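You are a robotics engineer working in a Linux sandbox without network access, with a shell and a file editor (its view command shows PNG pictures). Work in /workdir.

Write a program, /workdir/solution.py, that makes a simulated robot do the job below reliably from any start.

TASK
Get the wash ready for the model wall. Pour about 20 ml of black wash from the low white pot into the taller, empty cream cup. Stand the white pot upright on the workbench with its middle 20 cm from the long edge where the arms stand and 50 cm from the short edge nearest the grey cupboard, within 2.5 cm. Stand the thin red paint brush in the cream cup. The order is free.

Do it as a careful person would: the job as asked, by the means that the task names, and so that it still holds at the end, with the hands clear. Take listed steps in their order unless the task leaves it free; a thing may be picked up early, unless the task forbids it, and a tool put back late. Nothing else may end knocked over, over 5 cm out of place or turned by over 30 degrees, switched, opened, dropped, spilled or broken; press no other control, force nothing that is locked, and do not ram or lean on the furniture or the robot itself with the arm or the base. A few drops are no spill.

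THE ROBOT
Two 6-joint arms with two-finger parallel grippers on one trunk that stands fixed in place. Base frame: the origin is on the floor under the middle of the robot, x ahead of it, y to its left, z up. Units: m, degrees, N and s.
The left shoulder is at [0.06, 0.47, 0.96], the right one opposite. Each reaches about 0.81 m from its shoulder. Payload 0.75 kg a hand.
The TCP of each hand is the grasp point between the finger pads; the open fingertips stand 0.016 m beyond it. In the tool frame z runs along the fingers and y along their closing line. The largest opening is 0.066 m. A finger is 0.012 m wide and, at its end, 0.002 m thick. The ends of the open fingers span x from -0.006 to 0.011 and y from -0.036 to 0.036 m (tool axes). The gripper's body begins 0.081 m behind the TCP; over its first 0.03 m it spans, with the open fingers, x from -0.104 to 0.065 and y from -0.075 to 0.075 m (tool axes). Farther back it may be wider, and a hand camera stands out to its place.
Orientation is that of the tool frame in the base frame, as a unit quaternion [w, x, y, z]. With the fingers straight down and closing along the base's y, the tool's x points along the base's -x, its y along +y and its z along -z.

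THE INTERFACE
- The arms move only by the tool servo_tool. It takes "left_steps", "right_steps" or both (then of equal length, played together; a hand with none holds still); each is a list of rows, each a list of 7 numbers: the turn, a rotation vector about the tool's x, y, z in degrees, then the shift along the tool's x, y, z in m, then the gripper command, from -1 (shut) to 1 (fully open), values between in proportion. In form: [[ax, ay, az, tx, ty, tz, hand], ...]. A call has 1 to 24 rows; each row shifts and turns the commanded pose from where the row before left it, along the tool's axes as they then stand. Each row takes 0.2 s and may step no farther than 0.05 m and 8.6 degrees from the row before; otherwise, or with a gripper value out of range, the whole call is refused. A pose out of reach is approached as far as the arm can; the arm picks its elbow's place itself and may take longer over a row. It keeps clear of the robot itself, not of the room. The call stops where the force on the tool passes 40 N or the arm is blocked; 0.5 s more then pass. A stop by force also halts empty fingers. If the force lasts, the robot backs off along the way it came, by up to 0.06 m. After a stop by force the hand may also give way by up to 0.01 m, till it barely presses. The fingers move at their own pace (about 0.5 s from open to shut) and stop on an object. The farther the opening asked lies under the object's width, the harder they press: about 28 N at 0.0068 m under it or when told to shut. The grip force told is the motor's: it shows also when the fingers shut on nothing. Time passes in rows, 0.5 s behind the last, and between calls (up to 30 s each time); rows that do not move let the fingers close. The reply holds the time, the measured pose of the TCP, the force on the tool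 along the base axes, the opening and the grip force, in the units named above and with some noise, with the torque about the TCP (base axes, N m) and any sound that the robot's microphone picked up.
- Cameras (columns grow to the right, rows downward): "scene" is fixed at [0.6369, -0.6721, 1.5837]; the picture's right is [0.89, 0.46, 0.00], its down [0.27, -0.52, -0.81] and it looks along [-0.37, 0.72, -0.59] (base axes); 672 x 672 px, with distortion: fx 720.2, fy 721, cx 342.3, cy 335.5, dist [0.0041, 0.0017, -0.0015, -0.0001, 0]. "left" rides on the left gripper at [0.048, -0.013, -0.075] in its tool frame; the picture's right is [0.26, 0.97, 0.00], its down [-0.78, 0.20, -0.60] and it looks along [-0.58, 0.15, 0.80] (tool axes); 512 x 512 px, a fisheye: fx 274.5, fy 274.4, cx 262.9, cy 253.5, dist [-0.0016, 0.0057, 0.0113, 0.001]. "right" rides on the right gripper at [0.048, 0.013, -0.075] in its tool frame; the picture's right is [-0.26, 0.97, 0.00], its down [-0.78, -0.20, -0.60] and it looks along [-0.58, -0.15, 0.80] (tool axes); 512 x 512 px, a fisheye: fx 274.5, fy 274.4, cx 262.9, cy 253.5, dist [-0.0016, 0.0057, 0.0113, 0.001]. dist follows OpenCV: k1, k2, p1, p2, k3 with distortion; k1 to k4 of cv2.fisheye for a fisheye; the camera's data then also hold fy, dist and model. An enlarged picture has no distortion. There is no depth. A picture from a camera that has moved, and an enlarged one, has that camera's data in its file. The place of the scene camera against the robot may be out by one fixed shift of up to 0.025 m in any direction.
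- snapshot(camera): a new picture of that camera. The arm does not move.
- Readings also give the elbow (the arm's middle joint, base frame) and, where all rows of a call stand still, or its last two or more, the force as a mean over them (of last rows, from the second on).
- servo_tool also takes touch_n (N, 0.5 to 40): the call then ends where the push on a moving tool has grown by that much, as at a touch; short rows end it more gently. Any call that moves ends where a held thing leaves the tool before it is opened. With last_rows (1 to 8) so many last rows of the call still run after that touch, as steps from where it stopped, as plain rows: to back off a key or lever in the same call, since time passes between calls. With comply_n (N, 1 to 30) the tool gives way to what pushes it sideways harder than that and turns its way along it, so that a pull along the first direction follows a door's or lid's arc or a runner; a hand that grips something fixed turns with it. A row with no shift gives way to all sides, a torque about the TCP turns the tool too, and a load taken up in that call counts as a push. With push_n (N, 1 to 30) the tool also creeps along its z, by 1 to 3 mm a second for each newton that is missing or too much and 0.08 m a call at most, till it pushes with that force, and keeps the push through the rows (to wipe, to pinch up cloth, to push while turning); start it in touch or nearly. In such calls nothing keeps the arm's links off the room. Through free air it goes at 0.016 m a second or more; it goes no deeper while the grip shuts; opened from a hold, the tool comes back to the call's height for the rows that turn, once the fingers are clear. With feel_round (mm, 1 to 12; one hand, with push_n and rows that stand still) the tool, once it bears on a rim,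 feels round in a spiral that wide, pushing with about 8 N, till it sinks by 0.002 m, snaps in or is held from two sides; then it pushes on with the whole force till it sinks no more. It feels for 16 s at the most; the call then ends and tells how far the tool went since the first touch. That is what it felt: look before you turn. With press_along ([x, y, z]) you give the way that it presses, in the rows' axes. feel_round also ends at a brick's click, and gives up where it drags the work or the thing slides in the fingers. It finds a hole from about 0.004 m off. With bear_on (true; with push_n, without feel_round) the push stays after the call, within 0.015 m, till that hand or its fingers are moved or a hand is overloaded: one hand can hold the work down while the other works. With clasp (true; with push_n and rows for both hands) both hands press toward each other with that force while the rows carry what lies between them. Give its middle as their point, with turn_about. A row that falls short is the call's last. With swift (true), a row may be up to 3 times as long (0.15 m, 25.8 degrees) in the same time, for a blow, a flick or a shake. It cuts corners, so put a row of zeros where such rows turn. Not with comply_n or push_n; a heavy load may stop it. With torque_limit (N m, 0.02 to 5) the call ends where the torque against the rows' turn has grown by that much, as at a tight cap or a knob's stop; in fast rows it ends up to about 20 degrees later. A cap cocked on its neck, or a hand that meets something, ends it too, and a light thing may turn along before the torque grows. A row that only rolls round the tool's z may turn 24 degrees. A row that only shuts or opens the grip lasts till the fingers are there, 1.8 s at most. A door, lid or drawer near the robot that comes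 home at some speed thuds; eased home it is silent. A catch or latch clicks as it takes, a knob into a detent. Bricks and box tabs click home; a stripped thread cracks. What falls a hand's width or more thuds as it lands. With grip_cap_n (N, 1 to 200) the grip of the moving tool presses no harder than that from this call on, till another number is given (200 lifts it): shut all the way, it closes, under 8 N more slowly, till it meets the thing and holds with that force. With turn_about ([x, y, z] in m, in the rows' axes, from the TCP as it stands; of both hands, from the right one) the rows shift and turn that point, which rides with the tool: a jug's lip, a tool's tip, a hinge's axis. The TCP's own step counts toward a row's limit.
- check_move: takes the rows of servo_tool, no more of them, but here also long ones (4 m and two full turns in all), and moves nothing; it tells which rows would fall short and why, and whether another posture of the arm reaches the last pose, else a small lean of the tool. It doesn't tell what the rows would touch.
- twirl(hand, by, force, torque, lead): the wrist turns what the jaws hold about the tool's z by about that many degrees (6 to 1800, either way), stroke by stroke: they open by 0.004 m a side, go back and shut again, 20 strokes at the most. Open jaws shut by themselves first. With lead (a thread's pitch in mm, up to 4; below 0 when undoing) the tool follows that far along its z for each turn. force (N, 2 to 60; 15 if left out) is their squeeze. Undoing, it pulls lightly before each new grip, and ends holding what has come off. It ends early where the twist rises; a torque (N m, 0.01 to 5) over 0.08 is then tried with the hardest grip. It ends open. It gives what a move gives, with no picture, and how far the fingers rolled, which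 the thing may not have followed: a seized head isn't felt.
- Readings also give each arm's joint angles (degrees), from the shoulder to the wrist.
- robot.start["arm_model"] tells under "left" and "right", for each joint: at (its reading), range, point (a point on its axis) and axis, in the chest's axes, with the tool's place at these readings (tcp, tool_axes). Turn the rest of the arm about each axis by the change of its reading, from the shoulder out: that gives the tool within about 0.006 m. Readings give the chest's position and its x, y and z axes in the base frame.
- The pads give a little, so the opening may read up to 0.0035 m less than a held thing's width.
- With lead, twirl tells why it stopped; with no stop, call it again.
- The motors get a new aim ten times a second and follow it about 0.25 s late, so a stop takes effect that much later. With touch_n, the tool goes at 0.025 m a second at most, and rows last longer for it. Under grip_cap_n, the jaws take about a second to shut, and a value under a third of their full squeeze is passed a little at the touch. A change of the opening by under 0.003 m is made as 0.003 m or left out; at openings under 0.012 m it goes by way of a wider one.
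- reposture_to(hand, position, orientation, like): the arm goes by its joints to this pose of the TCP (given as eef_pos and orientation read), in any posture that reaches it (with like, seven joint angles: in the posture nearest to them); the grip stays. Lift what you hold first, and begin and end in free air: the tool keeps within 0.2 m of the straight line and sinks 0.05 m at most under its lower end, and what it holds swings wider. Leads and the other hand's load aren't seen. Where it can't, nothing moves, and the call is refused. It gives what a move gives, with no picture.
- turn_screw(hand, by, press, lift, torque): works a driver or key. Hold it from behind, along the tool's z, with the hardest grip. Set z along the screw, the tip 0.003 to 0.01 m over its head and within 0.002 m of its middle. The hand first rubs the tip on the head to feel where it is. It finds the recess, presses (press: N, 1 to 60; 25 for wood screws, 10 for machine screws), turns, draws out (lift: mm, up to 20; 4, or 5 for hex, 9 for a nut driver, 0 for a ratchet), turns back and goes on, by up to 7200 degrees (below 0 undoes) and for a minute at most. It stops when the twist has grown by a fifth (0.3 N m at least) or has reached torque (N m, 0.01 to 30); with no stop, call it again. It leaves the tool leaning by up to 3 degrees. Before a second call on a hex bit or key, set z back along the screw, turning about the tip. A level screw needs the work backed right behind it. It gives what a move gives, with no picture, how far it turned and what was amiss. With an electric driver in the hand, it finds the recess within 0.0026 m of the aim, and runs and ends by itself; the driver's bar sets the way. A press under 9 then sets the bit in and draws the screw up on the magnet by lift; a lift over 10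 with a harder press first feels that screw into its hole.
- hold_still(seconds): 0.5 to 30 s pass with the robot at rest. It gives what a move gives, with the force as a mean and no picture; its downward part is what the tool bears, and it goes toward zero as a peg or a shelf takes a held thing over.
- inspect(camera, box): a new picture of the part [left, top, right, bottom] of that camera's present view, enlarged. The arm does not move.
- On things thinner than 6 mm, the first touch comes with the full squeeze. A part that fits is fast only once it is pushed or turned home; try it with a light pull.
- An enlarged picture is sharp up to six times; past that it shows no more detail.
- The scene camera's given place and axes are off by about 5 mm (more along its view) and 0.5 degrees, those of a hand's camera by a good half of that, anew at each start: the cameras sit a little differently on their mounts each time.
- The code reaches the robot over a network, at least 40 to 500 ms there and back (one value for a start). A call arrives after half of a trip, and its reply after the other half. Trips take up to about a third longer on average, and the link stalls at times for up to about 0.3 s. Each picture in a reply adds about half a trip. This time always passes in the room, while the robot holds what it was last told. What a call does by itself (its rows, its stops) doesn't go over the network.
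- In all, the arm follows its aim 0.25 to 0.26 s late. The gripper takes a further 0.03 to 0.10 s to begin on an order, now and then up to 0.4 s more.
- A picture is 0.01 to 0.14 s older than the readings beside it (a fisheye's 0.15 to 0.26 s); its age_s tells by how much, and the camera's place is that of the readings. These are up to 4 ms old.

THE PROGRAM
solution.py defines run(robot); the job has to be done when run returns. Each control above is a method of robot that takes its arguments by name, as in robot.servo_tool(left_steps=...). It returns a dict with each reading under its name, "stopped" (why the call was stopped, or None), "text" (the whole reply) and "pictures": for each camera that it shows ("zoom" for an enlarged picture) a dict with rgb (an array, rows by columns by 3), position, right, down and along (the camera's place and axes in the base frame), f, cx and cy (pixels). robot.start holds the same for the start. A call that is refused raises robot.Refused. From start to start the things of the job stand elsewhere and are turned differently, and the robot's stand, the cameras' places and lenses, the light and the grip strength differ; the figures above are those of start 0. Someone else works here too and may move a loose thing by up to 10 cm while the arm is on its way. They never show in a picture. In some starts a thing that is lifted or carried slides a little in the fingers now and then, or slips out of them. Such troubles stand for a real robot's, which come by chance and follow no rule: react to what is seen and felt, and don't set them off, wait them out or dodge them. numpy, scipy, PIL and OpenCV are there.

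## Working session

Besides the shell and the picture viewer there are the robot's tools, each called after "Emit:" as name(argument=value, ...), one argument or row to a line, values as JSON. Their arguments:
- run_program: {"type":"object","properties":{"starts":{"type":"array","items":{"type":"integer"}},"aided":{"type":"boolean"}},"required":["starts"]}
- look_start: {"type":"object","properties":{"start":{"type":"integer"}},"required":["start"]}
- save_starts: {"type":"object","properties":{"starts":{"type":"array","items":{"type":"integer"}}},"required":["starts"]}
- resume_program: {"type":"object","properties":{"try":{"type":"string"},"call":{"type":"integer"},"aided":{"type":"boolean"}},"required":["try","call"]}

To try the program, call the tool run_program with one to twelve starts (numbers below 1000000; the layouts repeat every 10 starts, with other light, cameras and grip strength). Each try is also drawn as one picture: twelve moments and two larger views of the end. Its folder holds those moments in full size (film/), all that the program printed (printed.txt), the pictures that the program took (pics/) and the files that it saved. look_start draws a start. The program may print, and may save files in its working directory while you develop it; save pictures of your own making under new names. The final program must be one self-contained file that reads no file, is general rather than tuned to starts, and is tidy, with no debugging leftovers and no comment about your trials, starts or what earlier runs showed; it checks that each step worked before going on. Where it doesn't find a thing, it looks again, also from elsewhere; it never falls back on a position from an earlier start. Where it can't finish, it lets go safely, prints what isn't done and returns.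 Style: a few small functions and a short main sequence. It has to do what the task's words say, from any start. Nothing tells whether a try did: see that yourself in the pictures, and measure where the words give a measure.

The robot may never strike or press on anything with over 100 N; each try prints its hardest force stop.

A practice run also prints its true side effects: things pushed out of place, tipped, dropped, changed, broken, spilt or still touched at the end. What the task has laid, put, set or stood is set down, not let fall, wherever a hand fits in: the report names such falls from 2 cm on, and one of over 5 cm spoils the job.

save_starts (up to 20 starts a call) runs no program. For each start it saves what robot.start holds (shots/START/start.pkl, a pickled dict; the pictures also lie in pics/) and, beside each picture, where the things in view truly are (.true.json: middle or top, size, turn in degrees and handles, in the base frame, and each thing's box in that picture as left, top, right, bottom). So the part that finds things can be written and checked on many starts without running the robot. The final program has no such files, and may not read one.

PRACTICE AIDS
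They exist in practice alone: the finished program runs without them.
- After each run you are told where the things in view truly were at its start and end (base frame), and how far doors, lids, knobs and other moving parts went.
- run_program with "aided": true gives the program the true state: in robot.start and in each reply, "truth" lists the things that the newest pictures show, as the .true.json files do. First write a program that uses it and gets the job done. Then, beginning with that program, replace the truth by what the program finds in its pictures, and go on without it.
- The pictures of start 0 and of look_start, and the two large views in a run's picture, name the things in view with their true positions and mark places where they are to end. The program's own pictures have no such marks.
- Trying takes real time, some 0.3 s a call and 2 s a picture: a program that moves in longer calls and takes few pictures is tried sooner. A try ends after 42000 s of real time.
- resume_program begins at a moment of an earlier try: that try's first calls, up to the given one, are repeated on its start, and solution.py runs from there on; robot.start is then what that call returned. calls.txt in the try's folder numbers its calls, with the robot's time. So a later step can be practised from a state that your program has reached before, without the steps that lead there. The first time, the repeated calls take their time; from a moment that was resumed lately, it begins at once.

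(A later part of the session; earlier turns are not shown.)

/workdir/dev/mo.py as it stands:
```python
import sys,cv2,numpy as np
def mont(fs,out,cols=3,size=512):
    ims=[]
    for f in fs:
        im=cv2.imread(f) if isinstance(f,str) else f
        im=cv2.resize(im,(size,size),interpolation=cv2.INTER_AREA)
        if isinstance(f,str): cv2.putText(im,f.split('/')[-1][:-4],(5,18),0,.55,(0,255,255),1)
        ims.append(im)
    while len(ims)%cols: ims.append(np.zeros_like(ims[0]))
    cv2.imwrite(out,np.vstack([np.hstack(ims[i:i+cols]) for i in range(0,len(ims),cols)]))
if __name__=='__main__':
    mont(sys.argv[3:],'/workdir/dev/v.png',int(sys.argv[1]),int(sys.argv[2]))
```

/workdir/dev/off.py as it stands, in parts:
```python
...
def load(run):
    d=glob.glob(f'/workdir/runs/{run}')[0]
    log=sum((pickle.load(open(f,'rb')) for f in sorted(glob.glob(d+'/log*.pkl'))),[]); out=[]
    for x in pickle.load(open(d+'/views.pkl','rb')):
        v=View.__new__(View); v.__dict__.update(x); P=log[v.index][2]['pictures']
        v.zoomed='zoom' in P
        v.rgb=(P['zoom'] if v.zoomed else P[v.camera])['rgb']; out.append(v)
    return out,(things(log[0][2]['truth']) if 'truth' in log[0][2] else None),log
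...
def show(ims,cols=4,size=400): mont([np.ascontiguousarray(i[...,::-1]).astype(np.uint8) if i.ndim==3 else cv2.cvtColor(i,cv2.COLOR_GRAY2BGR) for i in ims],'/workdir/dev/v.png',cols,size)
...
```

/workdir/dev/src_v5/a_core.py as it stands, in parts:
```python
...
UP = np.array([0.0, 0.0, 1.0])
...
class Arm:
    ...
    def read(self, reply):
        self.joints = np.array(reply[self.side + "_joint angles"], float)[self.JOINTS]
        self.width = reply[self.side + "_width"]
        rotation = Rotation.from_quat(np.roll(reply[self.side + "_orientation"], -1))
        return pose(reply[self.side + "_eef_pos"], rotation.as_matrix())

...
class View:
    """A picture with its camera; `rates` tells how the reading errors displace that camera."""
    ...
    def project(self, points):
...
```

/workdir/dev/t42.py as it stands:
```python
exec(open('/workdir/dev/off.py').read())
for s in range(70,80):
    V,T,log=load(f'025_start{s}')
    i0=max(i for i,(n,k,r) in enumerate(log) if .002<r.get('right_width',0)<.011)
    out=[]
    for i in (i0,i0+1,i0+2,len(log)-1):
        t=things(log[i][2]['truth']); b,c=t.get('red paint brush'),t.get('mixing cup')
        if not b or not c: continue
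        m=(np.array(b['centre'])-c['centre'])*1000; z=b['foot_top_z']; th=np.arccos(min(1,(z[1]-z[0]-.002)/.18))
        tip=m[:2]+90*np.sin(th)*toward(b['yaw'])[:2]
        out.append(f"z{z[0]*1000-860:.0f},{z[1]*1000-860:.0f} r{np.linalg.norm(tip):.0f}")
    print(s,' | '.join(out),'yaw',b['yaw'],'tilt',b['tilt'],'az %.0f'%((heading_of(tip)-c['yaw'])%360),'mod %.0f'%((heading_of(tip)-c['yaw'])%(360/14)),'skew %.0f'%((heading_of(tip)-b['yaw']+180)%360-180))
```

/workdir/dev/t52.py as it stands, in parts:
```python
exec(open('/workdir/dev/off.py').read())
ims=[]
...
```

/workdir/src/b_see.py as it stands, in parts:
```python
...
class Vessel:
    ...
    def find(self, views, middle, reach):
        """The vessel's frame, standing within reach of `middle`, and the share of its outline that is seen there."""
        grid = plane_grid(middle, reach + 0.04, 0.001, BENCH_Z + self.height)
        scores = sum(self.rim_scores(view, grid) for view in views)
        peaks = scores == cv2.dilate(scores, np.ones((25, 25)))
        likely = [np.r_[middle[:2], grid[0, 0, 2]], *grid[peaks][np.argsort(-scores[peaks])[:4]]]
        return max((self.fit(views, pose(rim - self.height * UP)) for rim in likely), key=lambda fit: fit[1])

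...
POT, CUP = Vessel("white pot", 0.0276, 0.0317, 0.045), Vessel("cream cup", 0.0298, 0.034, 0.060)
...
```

Emit:
run_program(
  starts=[100,101,102,103,104,105,106,107,108,109],
)

```text
start 100: the program ran to its end; ended at 331 s after 170 calls; force stops 0; side effects: none; picture: runs/031_start100/film.png
truly, at the start (base frame, m): wash pot middle [0.532, 0.222, 0.883], turned 133.0 degrees; mixing cup middle [0.386, 0.222, 0.89], turned -102.0 degrees; workbench top [0.75, -0.09, 0.86], turned 90.0 degrees; red paint brush middle [0.359, -0.132, 0.867], turned 91.0 degrees; lid middle [0.4, 0.35, 0.953], turned 65.0 degrees; lid middle [0.408, 0.408, 0.953], turned 77.0 degrees; black paint bottle middle [0.4, 0.35, 0.909], turned 65.0 degrees; lid middle [0.4, 0.466, 0.953], turned 89.0 degrees; white paint bottle middle [0.408, 0.408, 0.909], turned 77.0 degrees; grey paint bottle middle [0.4, 0.466, 0.909], turned 89.0 degrees; lid middle [0.408, 0.524, 0.953], turned 101.0 degrees; dryer speed switch middle [0.487, -0.376, 0.91], slid to 0.0 (shut 0.0, open 0.02); small model wall middle [0.52, 0.38, 0.889], turned -84.0 degrees; dryer heat switch middle [0.481, -0.324, 0.902], slid to 0.01 (shut 0.0, open 0.02); umber paint bottle middle [0.408, 0.524, 0.909], turned 101.0 degrees; hair dryer middle [0.537, -0.369, 0.9], turned 6.0 degrees
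truly, at the end (base frame, m): wash pot middle [0.552, 0.249, 0.883], turned 156.0 degrees; mixing cup middle [0.386, 0.222, 0.89], turned -102.0 degrees; workbench top [0.75, -0.09, 0.86], turned 90.0 degrees; red paint brush middle [0.419, 0.212, 0.931], turned 166.0 degrees; lid middle [0.408, 0.408, 0.953], turned 77.0 degrees; lid middle [0.4, 0.35, 0.953], turned 65.0 degrees; lid middle [0.4, 0.466, 0.953], turned 89.0 degrees; lid middle [0.408, 0.524, 0.953], turned 101.0 degrees; white paint bottle middle [0.408, 0.408, 0.909], turned 77.0 degrees; black paint bottle middle [0.4, 0.35, 0.909], turned 65.0 degrees; grey paint bottle middle [0.4, 0.466, 0.909], turned 89.0 degrees; lid middle [0.4, 0.582, 0.953], turned 113.0 degrees; umber paint bottle middle [0.408, 0.524, 0.909], turned 101.0 degrees; dryer speed switch middle [0.487, -0.376, 0.91], slid to 0.0 (shut 0.0, open 0.02); ochre paint bottle middle [0.4, 0.582, 0.909], turned 113.0 degrees; dryer heat switch middle [0.481, -0.324, 0.902], slid to 0.01 (shut 0.0, open 0.02)
truly, parts that move: dryer speed switch slides from 0 (shut) to 20 (open) mm: 0 at the start, 0 to 0 on the way, 0 at the end; dryer heat switch slides from 0 (shut) to 20 (open) mm: 10 at the start, 10 to 10 on the way, 10 at the end; water spray bottle trigger turns from 0 (shut) to 20 (open) degrees: -0 at the start, -0 to -0 on the way, -0 at the end
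By their levels, the pot has given 20 ml and the cup holds 20 ml.

start 101: the program ran to its end; ended at 428 s after 209 calls; force stops 0; side effects: none; picture: runs/031_start101/film.png
truly, at the start (base frame, m): wash pot middle [0.632, 0.251, 0.883], turned -136.0 degrees; mixing cup middle [0.411, 0.202, 0.89], turned 54.0 degrees; workbench top [0.75, -0.09, 0.86], turned 90.0 degrees; red paint brush middle [0.359, -0.132, 0.867], turned 91.0 degrees; lid middle [0.4, 0.35, 0.953], turned 65.0 degrees; lid middle [0.408, 0.408, 0.953], turned 77.0 degrees; black paint bottle middle [0.4, 0.35, 0.909], turned 65.0 degrees; lid middle [0.4, 0.466, 0.953], turned 89.0 degrees; white paint bottle middle [0.408, 0.408, 0.909], turned 77.0 degrees; grey paint bottle middle [0.4, 0.466, 0.909], turned 89.0 degrees; dryer speed switch middle [0.487, -0.376, 0.91], slid to 0.0 (shut 0.0, open 0.02); lid middle [0.408, 0.524, 0.953], turned 101.0 degrees; small model wall middle [0.52, 0.38, 0.889], turned -84.0 degrees; long palette middle [0.443, 0.084, 0.864], turned 90.0 degrees; dryer heat switch middle [0.481, -0.324, 0.902], slid to 0.01 (shut 0.0, open 0.02); hair dryer middle [0.537, -0.369, 0.9], turned 6.0 degrees
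truly, at the end (base frame, m): wash pot middle [0.551, 0.25, 0.883], turned -129.0 degrees; mixing cup middle [0.411, 0.202, 0.89], turned 54.0 degrees; workbench top [0.75, -0.09, 0.86], turned 90.0 degrees; red paint brush middle [0.444, 0.209, 0.931], turned -172.0 degrees; lid middle [0.408, 0.408, 0.953], turned 77.0 degrees; lid middle [0.4, 0.35, 0.953], turned 65.0 degrees; lid middle [0.4, 0.466, 0.953], turned 89.0 degrees; lid middle [0.408, 0.524, 0.953], turned 101.0 degrees; white paint bottle middle [0.408, 0.408, 0.909], turned 77.0 degrees; black paint bottle middle [0.4, 0.35, 0.909], turned 65.0 degrees; grey paint bottle middle [0.4, 0.466, 0.909], turned 89.0 degrees; lid middle [0.4, 0.582, 0.953], turned 113.0 degrees; umber paint bottle middle [0.408, 0.524, 0.909], turned 101.0 degrees; dryer speed switch middle [0.487, -0.376, 0.91], slid to 0.0 (shut 0.0, open 0.02); dryer heat switch middle [0.481, -0.324, 0.902], slid to 0.01 (shut 0.0, open 0.02); ochre paint bottle middle [0.4, 0.582, 0.909], turned 113.0 degrees
truly, parts that move: dryer speed switch slides from 0 (shut) to 20 (open) mm: 0 at the start, 0 to 0 on the way, 0 at the end; dryer heat switch slides from 0 (shut) to 20 (open) mm: 10 at the start, 10 to 10 on the way, 10 at the end; water spray bottle trigger turns from 0 (shut) to 20 (open) degrees: -0 at the start, -0 to -0 on the way, -0 at the end
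By their levels, the pot has given 19 ml and the cup holds 19 ml.
stand_brush: the brush is not where it was

start 102: the program ran to its end; ended at 351 s after 174 calls; force stops 0; side effects: spilled 5 ml or g; something was spilt; picture: runs/031_start102/film.png
truly, at the start (base frame, m): wash pot middle [0.645, 0.276, 0.883], turned 95.0 degrees; mixing cup middle [0.448, 0.172, 0.89], turned -75.0 degrees; workbench top [0.75, -0.09, 0.86], turned 90.0 degrees; red paint brush middle [0.359, -0.132, 0.867], turned 91.0 degrees; lid middle [0.4, 0.35, 0.953], turned 65.0 degrees; lid middle [0.408, 0.408, 0.953], turned 77.0 degrees; black paint bottle middle [0.4, 0.35, 0.909], turned 65.0 degrees; lid middle [0.4, 0.466, 0.953], turned 89.0 degrees; white paint bottle middle [0.408, 0.408, 0.909], turned 77.0 degrees; grey paint bottle middle [0.4, 0.466, 0.909], turned 89.0 degrees; lid middle [0.408, 0.524, 0.953], turned 101.0 degrees; dryer speed switch middle [0.487, -0.376, 0.91], slid to 0.0 (shut 0.0, open 0.02); small model wall middle [0.52, 0.38, 0.889], turned -84.0 degrees; dryer heat switch middle [0.481, -0.324, 0.902], slid to 0.01 (shut 0.0, open 0.02); umber paint bottle middle [0.408, 0.524, 0.909], turned 101.0 degrees; hair dryer middle [0.537, -0.369, 0.9], turned 6.0 degrees
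truly, at the end (base frame, m): wash pot middle [0.55, 0.242, 0.883], turned 79.0 degrees; mixing cup middle [0.448, 0.172, 0.89], turned -75.0 degrees; workbench top [0.75, -0.09, 0.86], turned 90.0 degrees; red paint brush middle [0.439, 0.205, 0.93], turned -73.0 degrees; lid middle [0.408, 0.408, 0.953], turned 77.0 degrees; lid middle [0.4, 0.35, 0.953], turned 65.0 degrees; lid middle [0.4, 0.466, 0.953], turned 89.0 degrees; lid middle [0.408, 0.524, 0.953], turned 101.0 degrees; white paint bottle middle [0.408, 0.408, 0.909], turned 77.0 degrees; black paint bottle middle [0.4, 0.35, 0.909], turned 65.0 degrees; grey paint bottle middle [0.4, 0.466, 0.909], turned 89.0 degrees; lid middle [0.4, 0.582, 0.953], turned 113.0 degrees; umber paint bottle middle [0.408, 0.524, 0.909], turned 101.0 degrees; dryer speed switch middle [0.487, -0.376, 0.91], slid to 0.0 (shut 0.0, open 0.02); ochre paint bottle middle [0.4, 0.582, 0.909], turned 113.0 degrees; dryer heat switch middle [0.481, -0.324, 0.902], slid to 0.01 (shut 0.0, open 0.02)
truly, parts that move: dryer speed switch slides from 0 (shut) to 20 (open) mm: 0 at the start, 0 to 0 on the way, 0 at the end; dryer heat switch slides from 0 (shut) to 20 (open) mm: 10 at the start, 10 to 10 on the way, 10 at the end; water spray bottle trigger turns from 0 (shut) to 20 (open) degrees: -0 at the start, -0 to -0 on the way, -0 at the end
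By their levels, the pot has given 20 ml and the cup holds 20 ml.

start 103: the program ran to its end; ended at 364 s after 180 calls; force stops 0; side effects: none; picture: runs/031_start103/film.png
truly, at the start (base frame, m): wash pot middle [0.693, 0.221, 0.883], turned -21.0 degrees; mixing cup middle [0.342, 0.175, 0.89], turned -173.0 degrees; workbench top [0.7, -0.14, 0.86], turned 90.0 degrees; red paint brush middle [0.309, -0.182, 0.867], turned 91.0 degrees; lid middle [0.35, 0.3, 0.953], turned 65.0 degrees; lid middle [0.358, 0.358, 0.953], turned 77.0 degrees; black paint bottle middle [0.35, 0.3, 0.909], turned 65.0 degrees; lid middle [0.35, 0.416, 0.953], turned 89.0 degrees; white paint bottle middle [0.358, 0.358, 0.909], turned 77.0 degrees; dryer speed switch middle [0.437, -0.426, 0.91], slid to 0.0 (shut 0.0, open 0.02); foam offcut middle [0.33, 0.082, 0.861], turned 140.0 degrees; dryer heat switch middle [0.431, -0.374, 0.902], slid to 0.01 (shut 0.0, open 0.02); hair dryer middle [0.487, -0.419, 0.9], turned 6.0 degrees; grey paint bottle middle [0.35, 0.416, 0.909], turned 89.0 degrees; lid middle [0.358, 0.474, 0.953], turned 101.0 degrees; small model wall middle [0.47, 0.33, 0.889], turned -84.0 degrees
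truly, at the end (base frame, m): wash pot middle [0.506, 0.2, 0.883], turned -41.0 degrees; mixing cup middle [0.342, 0.175, 0.89], turned -173.0 degrees; workbench top [0.7, -0.14, 0.86], turned 90.0 degrees; red paint brush middle [0.327, 0.206, 0.931], turned -57.0 degrees; lid middle [0.35, 0.416, 0.953], turned 89.0 degrees; lid middle [0.358, 0.358, 0.953], turned 77.0 degrees; lid middle [0.358, 0.474, 0.953], turned 101.0 degrees; lid middle [0.35, 0.3, 0.953], turned 65.0 degrees; lid middle [0.35, 0.532, 0.953], turned 113.0 degrees; grey paint bottle middle [0.35, 0.416, 0.909], turned 89.0 degrees; white paint bottle middle [0.358, 0.358, 0.909], turned 77.0 degrees; umber paint bottle middle [0.358, 0.474, 0.909], turned 101.0 degrees; black paint bottle middle [0.35, 0.3, 0.909], turned 65.0 degrees; dryer speed switch middle [0.437, -0.426, 0.91], slid to 0.0 (shut 0.0, open 0.02); ochre paint bottle middle [0.35, 0.532, 0.909], turned 113.0 degrees; dryer heat switch middle [0.431, -0.374, 0.902], slid to 0.01 (shut 0.0, open 0.02)
truly, parts that move: dryer speed switch slides from 0 (shut) to 20 (open) mm: 0 at the start, 0 to 0 on the way, 0 at the end; dryer heat switch slides from 0 (shut) to 20 (open) mm: 10 at the start, 10 to 10 on the way, 10 at the end; water spray bottle trigger turns from 0 (shut) to 20 (open) degrees: -0 at the start, -0 to -0 on the way, -0 at the end
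By their levels, the pot has given 20 ml and the cup holds 20 ml.

start 104: the program ran to its end; ended at 381 s after 178 calls; force stops 0; side effects: none; picture: runs/031_start104/film.png
truly, at the start (base frame, m): wash pot middle [0.655, 0.2, 0.883], turned -74.0 degrees; mixing cup middle [0.391, 0.174, 0.89], turned -106.0 degrees; workbench top [0.7, -0.14, 0.86], turned 90.0 degrees; red paint brush middle [0.309, -0.182, 0.867], turned 91.0 degrees; lid middle [0.35, 0.3, 0.953], turned 65.0 degrees; lid middle [0.358, 0.358, 0.953], turned 77.0 degrees; black paint bottle middle [0.35, 0.3, 0.909], turned 65.0 degrees; dryer speed switch middle [0.437, -0.426, 0.91], slid to 0.0 (shut 0.0, open 0.02); lid middle [0.35, 0.416, 0.953], turned 89.0 degrees; white paint bottle middle [0.358, 0.358, 0.909], turned 77.0 degrees; dryer heat switch middle [0.431, -0.374, 0.902], slid to 0.01 (shut 0.0, open 0.02); foam offcut middle [0.33, 0.082, 0.861], turned 140.0 degrees; hair dryer middle [0.487, -0.419, 0.9], turned 6.0 degrees; grey paint bottle middle [0.35, 0.416, 0.909], turned 89.0 degrees; small model wall middle [0.47, 0.33, 0.889], turned -84.0 degrees; long palette middle [0.393, 0.034, 0.864], turned 90.0 degrees
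truly, at the end (base frame, m): wash pot middle [0.498, 0.196, 0.883], turned -132.0 degrees; mixing cup middle [0.391, 0.174, 0.89], turned -106.0 degrees; workbench top [0.7, -0.14, 0.86], turned 90.0 degrees; red paint brush middle [0.379, 0.206, 0.931], turned -64.0 degrees; lid middle [0.35, 0.416, 0.953], turned 89.0 degrees; lid middle [0.358, 0.358, 0.953], turned 77.0 degrees; lid middle [0.358, 0.474, 0.953], turned 101.0 degrees; lid middle [0.35, 0.3, 0.953], turned 65.0 degrees; lid middle [0.35, 0.532, 0.953], turned 113.0 degrees; grey paint bottle middle [0.35, 0.416, 0.909], turned 89.0 degrees; white paint bottle middle [0.358, 0.358, 0.909], turned 77.0 degrees; umber paint bottle middle [0.358, 0.474, 0.909], turned 101.0 degrees; black paint bottle middle [0.35, 0.3, 0.909], turned 65.0 degrees; ochre paint bottle middle [0.35, 0.532, 0.909], turned 113.0 degrees; dryer speed switch middle [0.437, -0.426, 0.91], slid to 0.0 (shut 0.0, open 0.02); dryer heat switch middle [0.431, -0.374, 0.902], slid to 0.01 (shut 0.0, open 0.02)
truly, parts that move: dryer speed switch slides from 0 (shut) to 20 (open) mm: 0 at the start, 0 to 0 on the way, 0 at the end; dryer heat switch slides from 0 (shut) to 20 (open) mm: 10 at the start, 10 to 10 on the way, 10 at the end; water spray bottle trigger turns from 0 (shut) to 20 (open) degrees: -0 at the start, -0 to -0 on the way, -0 at the end
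By their levels, the pot has given 21 ml and the cup holds 20 ml.

start 105: the program ran to its end; ended at 363 s after 174 calls; force stops 0; side effects: something was spilt; picture: runs/031_start105/film.png
truly, at the start (base frame, m): wash pot middle [0.493, 0.172, 0.883], turned 98.0 degrees; mixing cup middle [0.352, 0.097, 0.89], turned -19.0 degrees; workbench top [0.7, -0.19, 0.86], turned 90.0 degrees; red paint brush middle [0.309, -0.232, 0.867], turned 91.0 degrees; lid middle [0.35, 0.25, 0.953], turned 65.0 degrees; lid middle [0.358, 0.308, 0.953], turned 77.0 degrees; black paint bottle middle [0.35, 0.25, 0.909], turned 65.0 degrees; model wall middle [0.406, -0.15, 0.895], turned 137.0 degrees; long palette middle [0.393, -0.016, 0.864], turned 90.0 degrees; foam offcut middle [0.33, 0.032, 0.861], turned 140.0 degrees; white paint bottle middle [0.358, 0.308, 0.909], turned 77.0 degrees; lid middle [0.35, 0.366, 0.953], turned 89.0 degrees; square palette middle [0.448, -0.088, 0.864], turned 90.0 degrees; cracked wall end middle [0.453, -0.194, 0.88], turned 137.0 degrees; grey paint bottle middle [0.35, 0.366, 0.909], turned 89.0 degrees; rinse tin middle [0.528, -0.035, 0.901], turned 90.0 degrees
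truly, at the end (base frame, m): wash pot middle [0.5, 0.15, 0.883], turned 85.0 degrees; mixing cup middle [0.352, 0.097, 0.89], turned -19.0 degrees; workbench top [0.7, -0.19, 0.86], turned 90.0 degrees; red paint brush middle [0.337, 0.128, 0.931], turned -58.0 degrees; lid middle [0.35, 0.366, 0.953], turned 89.0 degrees; lid middle [0.358, 0.424, 0.953], turned 101.0 degrees; lid middle [0.358, 0.308, 0.953], turned 77.0 degrees; lid middle [0.35, 0.25, 0.953], turned 65.0 degrees; grey paint bottle middle [0.35, 0.366, 0.909], turned 89.0 degrees; umber paint bottle middle [0.358, 0.424, 0.909], turned 101.0 degrees; ochre paint bottle middle [0.35, 0.482, 0.909], turned 113.0 degrees; white paint bottle middle [0.358, 0.308, 0.909], turned 77.0 degrees; dryer heat switch middle [0.431, -0.424, 0.902], slid to 0.01 (shut 0.0, open 0.02); dryer speed switch middle [0.437, -0.476, 0.91], slid to 0.0 (shut 0.0, open 0.02); black paint bottle middle [0.35, 0.25, 0.909], turned 65.0 degrees; hair dryer middle [0.487, -0.469, 0.9], turned 6.0 degrees
truly, parts that move: dryer heat switch slides from 0 (shut) to 20 (open) mm: 10 at the start, 10 to 10 on the way, 10 at the end; dryer speed switch slides from 0 (shut) to 20 (open) mm: 0 at the start, 0 to 0 on the way, 0 at the end; water spray bottle trigger turns from 0 (shut) to 20 (open) degrees: -0 at the start, -0 to -0 on the way, -0 at the end
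By their levels, the pot has given 19 ml and the cup holds 19 ml.

start 106: the program ran to its end; ended at 339 s after 174 calls; force stops 0; side effects: none; picture: runs/031_start106/film.png
truly, at the start (base frame, m): wash pot middle [0.682, 0.235, 0.883], turned 115.0 degrees; mixing cup middle [0.411, 0.177, 0.89], turned 26.0 degrees; workbench top [0.75, -0.14, 0.86], turned 90.0 degrees; red paint brush middle [0.359, -0.182, 0.867], turned 91.0 degrees; lid middle [0.4, 0.3, 0.953], turned 65.0 degrees; lid middle [0.408, 0.358, 0.953], turned 77.0 degrees; lid middle [0.4, 0.416, 0.953], turned 89.0 degrees; black paint bottle middle [0.4, 0.3, 0.909], turned 65.0 degrees; white paint bottle middle [0.408, 0.358, 0.909], turned 77.0 degrees; lid middle [0.408, 0.474, 0.953], turned 101.0 degrees; grey paint bottle middle [0.4, 0.416, 0.909], turned 89.0 degrees; model wall middle [0.456, -0.1, 0.895], turned 137.0 degrees; long palette middle [0.443, 0.034, 0.864], turned 90.0 degrees; umber paint bottle middle [0.408, 0.474, 0.909], turned 101.0 degrees; lid middle [0.4, 0.532, 0.953], turned 113.0 degrees; small model wall middle [0.52, 0.33, 0.889], turned -84.0 degrees
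truly, at the end (base frame, m): wash pot middle [0.552, 0.197, 0.883], turned 116.0 degrees; mixing cup middle [0.411, 0.177, 0.89], turned 26.0 degrees; workbench top [0.75, -0.14, 0.86], turned 90.0 degrees; red paint brush middle [0.444, 0.186, 0.931], turned -172.0 degrees; lid middle [0.4, 0.416, 0.953], turned 89.0 degrees; lid middle [0.408, 0.358, 0.953], turned 77.0 degrees; lid middle [0.408, 0.474, 0.953], turned 101.0 degrees; lid middle [0.4, 0.3, 0.953], turned 65.0 degrees; lid middle [0.4, 0.532, 0.953], turned 113.0 degrees; grey paint bottle middle [0.4, 0.416, 0.909], turned 89.0 degrees; white paint bottle middle [0.408, 0.358, 0.909], turned 77.0 degrees; umber paint bottle middle [0.408, 0.474, 0.909], turned 101.0 degrees; black paint bottle middle [0.4, 0.3, 0.909], turned 65.0 degrees; ochre paint bottle middle [0.4, 0.532, 0.909], turned 113.0 degrees; dryer speed switch middle [0.487, -0.426, 0.91], slid to 0.0 (shut 0.0, open 0.02); dryer heat switch middle [0.481, -0.374, 0.902], slid to 0.01 (shut 0.0, open 0.02)
truly, parts that move: dryer heat switch slides from 0 (shut) to 20 (open) mm: 10 at the start, 10 to 10 on the way, 10 at the end; dryer speed switch slides from 0 (shut) to 20 (open) mm: 0 at the start, 0 to 0 on the way, 0 at the end; water spray bottle trigger turns from 0 (shut) to 20 (open) degrees: -0 at the start, -0 to -0 on the way, -0 at the end
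By their levels, the pot has given 20 ml and the cup holds 19 ml.

start 107: the program ran to its end; ended at 369 s after 177 calls; force stops 0; side effects: spilled 4 ml or g; something was spilt; picture: runs/031_start107/film.png
truly, at the start (base frame, m): wash pot middle [0.665, 0.197, 0.883], turned 14.0 degrees; mixing cup middle [0.384, 0.125, 0.89], turned 167.0 degrees; workbench top [0.7, -0.14, 0.86], turned 90.0 degrees; red paint brush middle [0.309, -0.182, 0.867], turned 91.0 degrees; lid middle [0.35, 0.3, 0.953], turned 65.0 degrees; lid middle [0.358, 0.358, 0.953], turned 77.0 degrees; black paint bottle middle [0.35, 0.3, 0.909], turned 65.0 degrees; model wall middle [0.406, -0.1, 0.895], turned 137.0 degrees; lid middle [0.35, 0.416, 0.953], turned 89.0 degrees; white paint bottle middle [0.358, 0.358, 0.909], turned 77.0 degrees; long palette middle [0.393, 0.034, 0.864], turned 90.0 degrees; square palette middle [0.448, -0.038, 0.864], turned 90.0 degrees; cracked wall end middle [0.453, -0.145, 0.88], turned 137.0 degrees; grey paint bottle middle [0.35, 0.416, 0.909], turned 89.0 degrees; small model wall middle [0.47, 0.33, 0.889], turned -84.0 degrees; lid middle [0.358, 0.474, 0.953], turned 101.0 degrees
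truly, at the end (base frame, m): wash pot middle [0.501, 0.193, 0.883], turned -14.0 degrees; mixing cup middle [0.384, 0.125, 0.89], turned 167.0 degrees; workbench top [0.7, -0.14, 0.86], turned 90.0 degrees; red paint brush middle [0.367, 0.155, 0.931], turned -54.0 degrees; lid middle [0.35, 0.416, 0.953], turned 89.0 degrees; lid middle [0.358, 0.358, 0.953], turned 77.0 degrees; lid middle [0.358, 0.474, 0.953], turned 101.0 degrees; lid middle [0.35, 0.3, 0.953], turned 65.0 degrees; lid middle [0.35, 0.532, 0.953], turned 113.0 degrees; grey paint bottle middle [0.35, 0.416, 0.909], turned 89.0 degrees; white paint bottle middle [0.358, 0.358, 0.909], turned 77.0 degrees; umber paint bottle middle [0.358, 0.474, 0.909], turned 101.0 degrees; black paint bottle middle [0.35, 0.3, 0.909], turned 65.0 degrees; ochre paint bottle middle [0.35, 0.532, 0.909], turned 113.0 degrees; dryer speed switch middle [0.437, -0.426, 0.91], slid to 0.0 (shut 0.0, open 0.02); dryer heat switch middle [0.431, -0.374, 0.902], slid to 0.01 (shut 0.0, open 0.02)
truly, parts that move: dryer heat switch slides from 0 (shut) to 20 (open) mm: 10 at the start, 10 to 10 on the way, 10 at the end; dryer speed switch slides from 0 (shut) to 20 (open) mm: 0 at the start, 0 to 0 on the way, 0 at the end; water spray bottle trigger turns from 0 (shut) to 20 (open) degrees: -0 at the start, -0 to -0 on the way, -0 at the end
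By their levels, the pot has given 19 ml and the cup holds 16 ml.

start 108: the program ran to its end; ended at 409 s after 202 calls; force stops 0; side effects: none; picture: runs/031_start108/film.png
truly, at the start (base frame, m): wash pot middle [0.622, 0.187, 0.883], turned -21.0 degrees; mixing cup middle [0.412, 0.217, 0.89], turned 106.0 degrees; workbench top [0.75, -0.14, 0.86], turned 90.0 degrees; red paint brush middle [0.359, -0.182, 0.867], turned 91.0 degrees; lid middle [0.4, 0.3, 0.953], turned 65.0 degrees; lid middle [0.408, 0.358, 0.953], turned 77.0 degrees; lid middle [0.4, 0.416, 0.953], turned 89.0 degrees; black paint bottle middle [0.4, 0.3, 0.909], turned 65.0 degrees; white paint bottle middle [0.408, 0.358, 0.909], turned 77.0 degrees; lid middle [0.408, 0.474, 0.953], turned 101.0 degrees; grey paint bottle middle [0.4, 0.416, 0.909], turned 89.0 degrees; dryer speed switch middle [0.487, -0.426, 0.91], slid to 0.0 (shut 0.0, open 0.02); umber paint bottle middle [0.408, 0.474, 0.909], turned 101.0 degrees; lid middle [0.4, 0.532, 0.953], turned 113.0 degrees; dryer heat switch middle [0.481, -0.374, 0.902], slid to 0.01 (shut 0.0, open 0.02); small model wall middle [0.52, 0.33, 0.889], turned -84.0 degrees
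truly, at the end (base frame, m): wash pot middle [0.548, 0.2, 0.883], turned -39.0 degrees; mixing cup middle [0.412, 0.217, 0.89], turned 106.0 degrees; workbench top [0.75, -0.14, 0.86], turned 90.0 degrees; red paint brush middle [0.445, 0.208, 0.931], turned 165.0 degrees; lid middle [0.4, 0.416, 0.953], turned 89.0 degrees; lid middle [0.408, 0.358, 0.953], turned 77.0 degrees; lid middle [0.408, 0.474, 0.953], turned 101.0 degrees; lid middle [0.4, 0.3, 0.953], turned 65.0 degrees; lid middle [0.4, 0.532, 0.953], turned 113.0 degrees; grey paint bottle middle [0.4, 0.416, 0.909], turned 89.0 degrees; white paint bottle middle [0.408, 0.358, 0.909], turned 77.0 degrees; umber paint bottle middle [0.408, 0.474, 0.909], turned 101.0 degrees; black paint bottle middle [0.4, 0.3, 0.909], turned 65.0 degrees; ochre paint bottle middle [0.4, 0.532, 0.909], turned 113.0 degrees; dryer speed switch middle [0.487, -0.426, 0.91], slid to 0.0 (shut 0.0, open 0.02); dryer heat switch middle [0.481, -0.374, 0.902], slid to 0.01 (shut 0.0, open 0.02)
truly, parts that move: dryer speed switch slides from 0 (shut) to 20 (open) mm: 0 at the start, 0 to 0 on the way, 0 at the end; dryer heat switch slides from 0 (shut) to 20 (open) mm: 10 at the start, 10 to 10 on the way, 10 at the end; water spray bottle trigger turns from 0 (shut) to 20 (open) degrees: -0 at the start, -0 to -0 on the way, -0 at the end
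By their levels, the pot has given 20 ml and the cup holds 22 ml.
stand_brush: the brush is not where it was

start 109: the program ran to its end; ended at 360 s after 198 calls; force stops 0; side effects: none; picture: runs/031_start109/film.png
truly, at the start (base frame, m): wash pot middle [0.633, 0.138, 0.883], turned -40.0 degrees; mixing cup middle [0.399, 0.13, 0.89], turned -34.0 degrees; workbench top [0.75, -0.19, 0.86], turned 90.0 degrees; red paint brush middle [0.359, -0.232, 0.867], turned 91.0 degrees; lid middle [0.4, 0.25, 0.953], turned 65.0 degrees; lid middle [0.408, 0.308, 0.953], turned 77.0 degrees; black paint bottle middle [0.4, 0.25, 0.909], turned 65.0 degrees; lid middle [0.4, 0.366, 0.953], turned 89.0 degrees; white paint bottle middle [0.408, 0.308, 0.909], turned 77.0 degrees; model wall middle [0.456, -0.15, 0.895], turned 137.0 degrees; grey paint bottle middle [0.4, 0.366, 0.909], turned 89.0 degrees; lid middle [0.408, 0.424, 0.953], turned 101.0 degrees; long palette middle [0.443, -0.016, 0.864], turned 90.0 degrees; small model wall middle [0.52, 0.28, 0.889], turned -84.0 degrees; square palette middle [0.498, -0.088, 0.864], turned 90.0 degrees; umber paint bottle middle [0.408, 0.424, 0.909], turned 101.0 degrees
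truly, at the end (base frame, m): wash pot middle [0.551, 0.152, 0.883], turned -52.0 degrees; mixing cup middle [0.399, 0.13, 0.89], turned -35.0 degrees; workbench top [0.75, -0.19, 0.86], turned 90.0 degrees; red paint brush middle [0.382, 0.16, 0.93], turned -60.0 degrees; lid middle [0.4, 0.366, 0.953], turned 89.0 degrees; lid middle [0.408, 0.424, 0.953], turned 101.0 degrees; lid middle [0.4, 0.482, 0.953], turned 113.0 degrees; lid middle [0.408, 0.308, 0.953], turned 77.0 degrees; lid middle [0.4, 0.25, 0.953], turned 65.0 degrees; grey paint bottle middle [0.4, 0.366, 0.909], turned 89.0 degrees; umber paint bottle middle [0.408, 0.424, 0.909], turned 101.0 degrees; ochre paint bottle middle [0.4, 0.482, 0.909], turned 113.0 degrees; white paint bottle middle [0.408, 0.308, 0.909], turned 77.0 degrees; black paint bottle middle [0.4, 0.25, 0.909], turned 65.0 degrees; dryer heat switch middle [0.481, -0.424, 0.902], slid to 0.01 (shut 0.0, open 0.02); dryer speed switch middle [0.487, -0.476, 0.91], slid to 0.0 (shut 0.0, open 0.02)
truly, parts that move: dryer heat switch slides from 0 (shut) to 20 (open) mm: 10 at the start, 10 to 10 on the way, 10 at the end; dryer speed switch slides from 0 (shut) to 20 (open) mm: 0 at the start, 0 to 0 on the way, 0 at the end; water spray bottle trigger turns from 0 (shut) to 20 (open) degrees: -0 at the start, -0 to -0 on the way, -0 at the end
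By their levels, the pot has given 21 ml and the cup holds 20 ml.
```

```bash
cd /workdir; ls runs/031_start102/pics/*.png | tail -22 | xargs -n1 basename | tr '\n' ' '; cat > dev/t53.py <<'E'
exec(open('/workdir/dev/off.py').read())
import json
CUPS={0:(.386,.222),1:(.411,.202),2:(.448,.172),3:(.342,.175),4:(.391,.174),5:(.352,.097),6:(.411,.177),7:(.384,.125),8:(.412,.217),9:(.399,.13)}
def pic(f):
    d=json.load(open(f[:-3]+'json')); d['rgb']=cv2.imread(f)[...,::-1].copy()
    return View(d,'x',np.zeros((6,1)),np.zeros(1))
if __name__=='__main__':
  ims=[]
  for run in sys.argv[1:]:
    F=sorted(glob.glob(f'/workdir/runs/{run}/pics/*.png')); c=np.r_[CUPS[int(run[-1])],.875]
    Z=[f for f in F if 'zoom' in f]; L=[f for f in F if 'left' in f]
    sc=[f for f in F if 'scene' in f and f>Z[-2]][0]
    for f in [Z[-1]]+[f for f in L if f<sc][-2:]+L[-2:]:
        v=pic(f)
        if 'zoom' in f: im=cv2.resize(v.rgb,(320,320))
        else:
            fr=CUP.find([v],c,.05)[0]; m=v.project(fr[:3,3]+.02*UP); h=55; k=160/h
            im=cv2.warpAffine(v.rgb,np.array([[k,0,(h-m[0])*k],[0,k,(h-m[1])*k]]),(320,320),flags=cv2.INTER_CUBIC)
        im=(255*(im/255)**.65).astype(np.uint8); cv2.putText(im,run[-3:]+' '+os.path.basename(f)[:3],(5,20),0,.6,(255,255,0),2); ims.append(im)
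  show(ims,5,320)
E
OMP_NUM_THREADS=1 python3 dev/t53.py 031_start102 031_start105 031_start107
```

```text
102_left.png 106_left.png 110_left.png 121_left.png 122_zoom.png 124_left.png 125_zoom.png 133_left.png 134_zoom.png 142_left.png 144_left.png 147_scene.png 153_right.png 156_right.png 158_right.png 169_left.png 170_zoom.png 172_left.png 177_left.png 182_left.png 198_left.png 200_left.png 
```

View /workdir/dev/v.png

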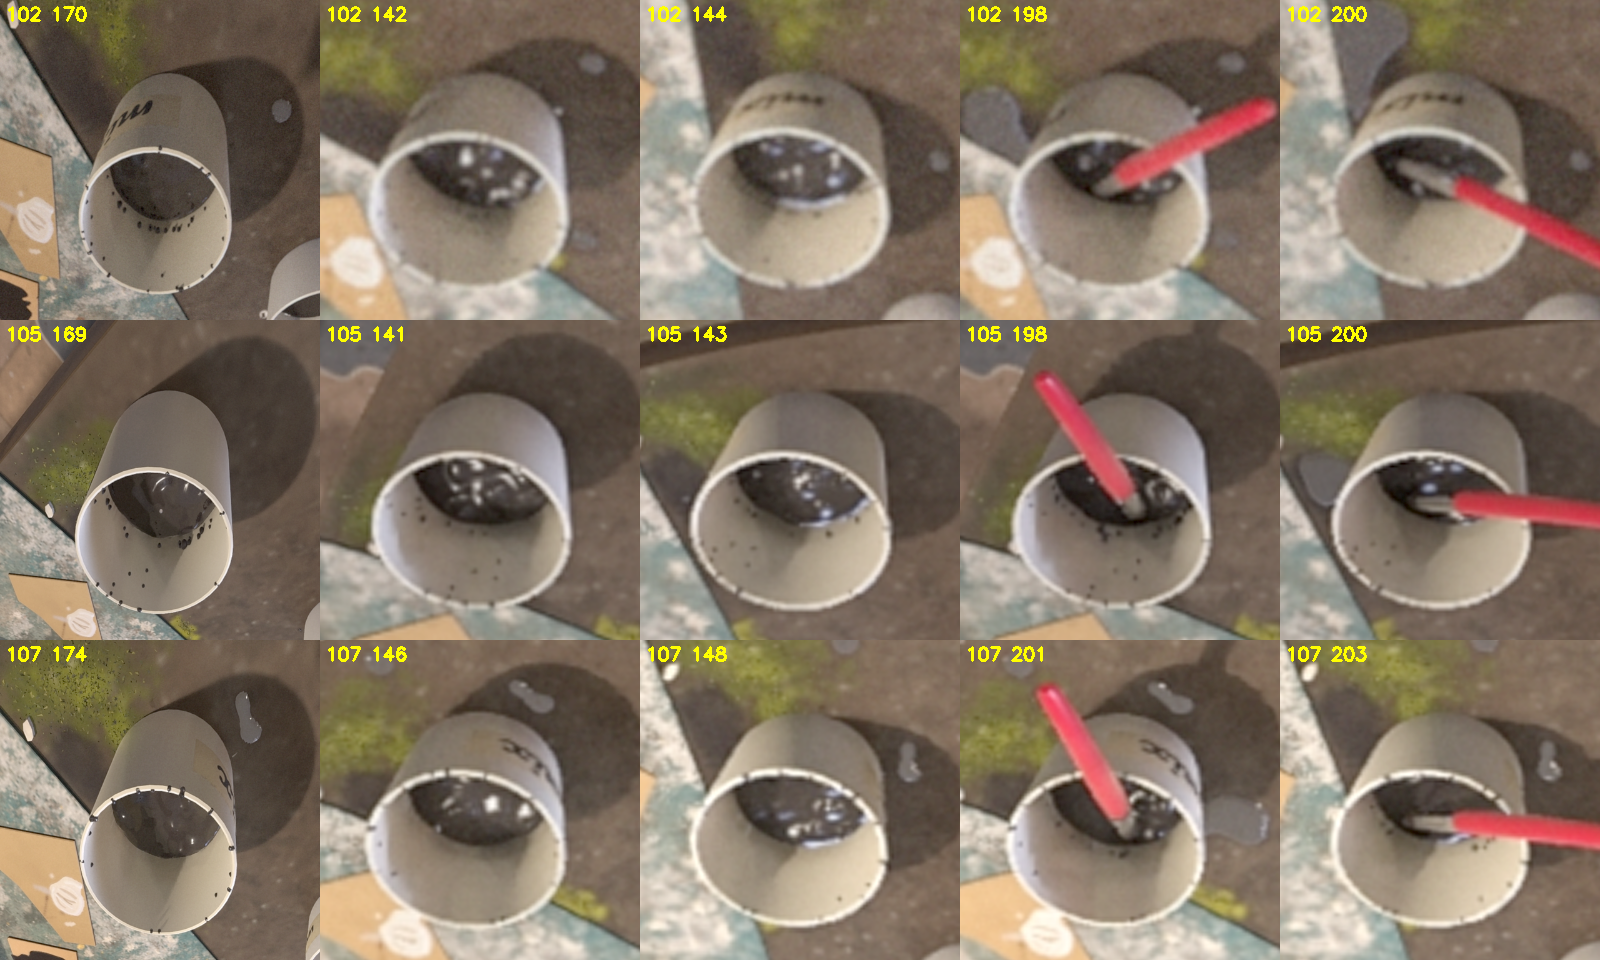

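```bash
cd /workdir && OMP_NUM_THREADS=1 python3 dev/t42.py; tail -32 runs/031_start107/calls.txt; tail -32 runs/030_start97/calls.txt | head -14; cat dev/nobrush.py; cat runs/029_start87/solution.py; ls -la --time-style=full-iso runs/029_start87 runs/028_start89 | cut -c30-
```

```text
70 z6,168 r8 | z2,157 r17 | z1,141 r23 | z1,141 r23 yaw 165.0 tilt 82 az 270 mod 13 skew 3
71 z5,165 r11 | z0,145 r22 | z0,142 r23 | z0,142 r23 yaw 143.0 tilt 68 az 103 mod 0 skew 14
72 z6,167 r14 | z0,142 r23 | z0,142 r23 | z0,142 r22 yaw -68.0 tilt 64 az 16 mod 16 skew 8
73 z2,162 r5 | z0,141 r23 | z0,141 r23 | z0,141 r23 yaw -46.0 tilt 66 az 129 mod 0 skew 2
74 z1,160 r15 | z1,141 r23 | z1,141 r23 | z1,141 r24 yaw -60.0 tilt 49 az 52 mod 1 skew 6
75 z3,162 r11 | z1,141 r24 | z1,141 r24 | z1,141 r23 yaw -61.0 tilt 48 az 326 mod 18 skew 8
76 z6,165 r8 | z0,141 r23 | z0,141 r23 | z0,141 r23 yaw -174.0 tilt 64 az 159 mod 5 skew -1
77 z2,158 r7 | z1,141 r24 | z1,141 r24 | z1,140 r24 yaw -15.0 tilt 102 az 179 mod 25 skew 0
78 z6,168 r13 | z2,158 r21 | z1,141 r24 | z1,141 r23 yaw 164.0 tilt 98 az 59 mod 8 skew 1
79 z4,164 r12 | z0,141 r23 | z0,141 r23 | z0,141 r23 yaw -59.0 tilt 65 az 344 mod 9 skew 8
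146 302.9 s inspect
147 304.6 s servo_tool
148 305.3 s snapshot
149 312.6 s servo_tool
150 314.9 s servo_tool
151 315.9 s servo_tool
152 316.5 s snapshot
153 320.5 s servo_tool
154 321.5 s servo_tool
155 322.4 s servo_tool
156 323.4 s servo_tool
157 324.3 s servo_tool
158 324.9 s snapshot
159 327.2 s servo_tool
160 328.1 s servo_tool
161 330.6 s servo_tool
162 332.8 s servo_tool
163 335.1 s servo_tool
164 336.6 s servo_tool
165 338.3 s servo_tool
166 342.9 s servo_tool
167 348.4 s servo_tool
168 351.0 s servo_tool
169 352.9 s servo_tool
170 353.6 s snapshot
171 357.0 s servo_tool
172 357.7 s snapshot
173 362.9 s servo_tool
174 364.2 s servo_tool
175 365.7 s servo_tool
176 366.7 s servo_tool
177 368.4 s servo_tool
155 332.9 s snapshot
156 340.2 s servo_tool
157 342.7 s servo_tool
158 343.8 s servo_tool
159 344.5 s snapshot
160 349.0 s servo_tool
161 350.1 s servo_tool
162 351.3 s servo_tool
163 352.3 s servo_tool
164 353.4 s servo_tool
165 354.2 s snapshot
166 356.7 s servo_tool
167 357.8 s servo_tool
168 358.9 s servo_tool


stand_brush = lambda job: None
def run(robot):
    for i in range(4):
        r = robot.inspect(camera="left", box=[190, 0, 370, 180])
        T = r["truth"]; T = T if isinstance(T, list) else T["things"]
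        if i in (0, 3): print([t for t in T if t["name"] in ("red paint brush", "mixing cup")])
        robot.hold_still(seconds=20)


  4096 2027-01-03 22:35:43.437967784 +0000 .
  4096 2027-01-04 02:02:20.986490691 +0000 ..
  3817 1970-01-01 00:00:00.000000000 +0000 calls.txt
728768 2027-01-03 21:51:09.435351030 +0000 clutter.npy
  4096 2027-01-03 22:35:43.313967778 +0000 film
076247 1970-01-01 00:00:00.000000000 +0000 film.png
882488 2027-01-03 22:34:40.765965140 +0000 log00.pkl
379695 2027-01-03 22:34:40.773965140 +0000 log01.pkl
669286 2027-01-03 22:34:40.777965141 +0000 log02.pkl
991906 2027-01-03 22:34:40.781965141 +0000 log03.pkl
 22049 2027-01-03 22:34:18.869964217 +0000 notes.txt
  4096 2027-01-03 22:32:41.296913247 +0000 pics
   125 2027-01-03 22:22:02.313933150 +0000 printed.txt
 56298 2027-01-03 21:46:47.673117713 +0000 solution.py
 46987 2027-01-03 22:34:40.784454721 +0000 views.pkl



 4096 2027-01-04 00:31:03.306259652 +0000 .
 4096 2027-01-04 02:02:20.986490691 +0000 ..
 4505 1970-01-01 00:00:00.000000000 +0000 calls.txt
 4096 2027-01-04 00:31:03.274259651 +0000 film
57235 1970-01-01 00:00:00.000000000 +0000 film.png
 4096 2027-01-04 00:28:42.754073486 +0000 pics
  572 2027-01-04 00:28:42.766253724 +0000 printed.txt
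  307 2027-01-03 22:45:38.695567675 +0000 solution.py
```

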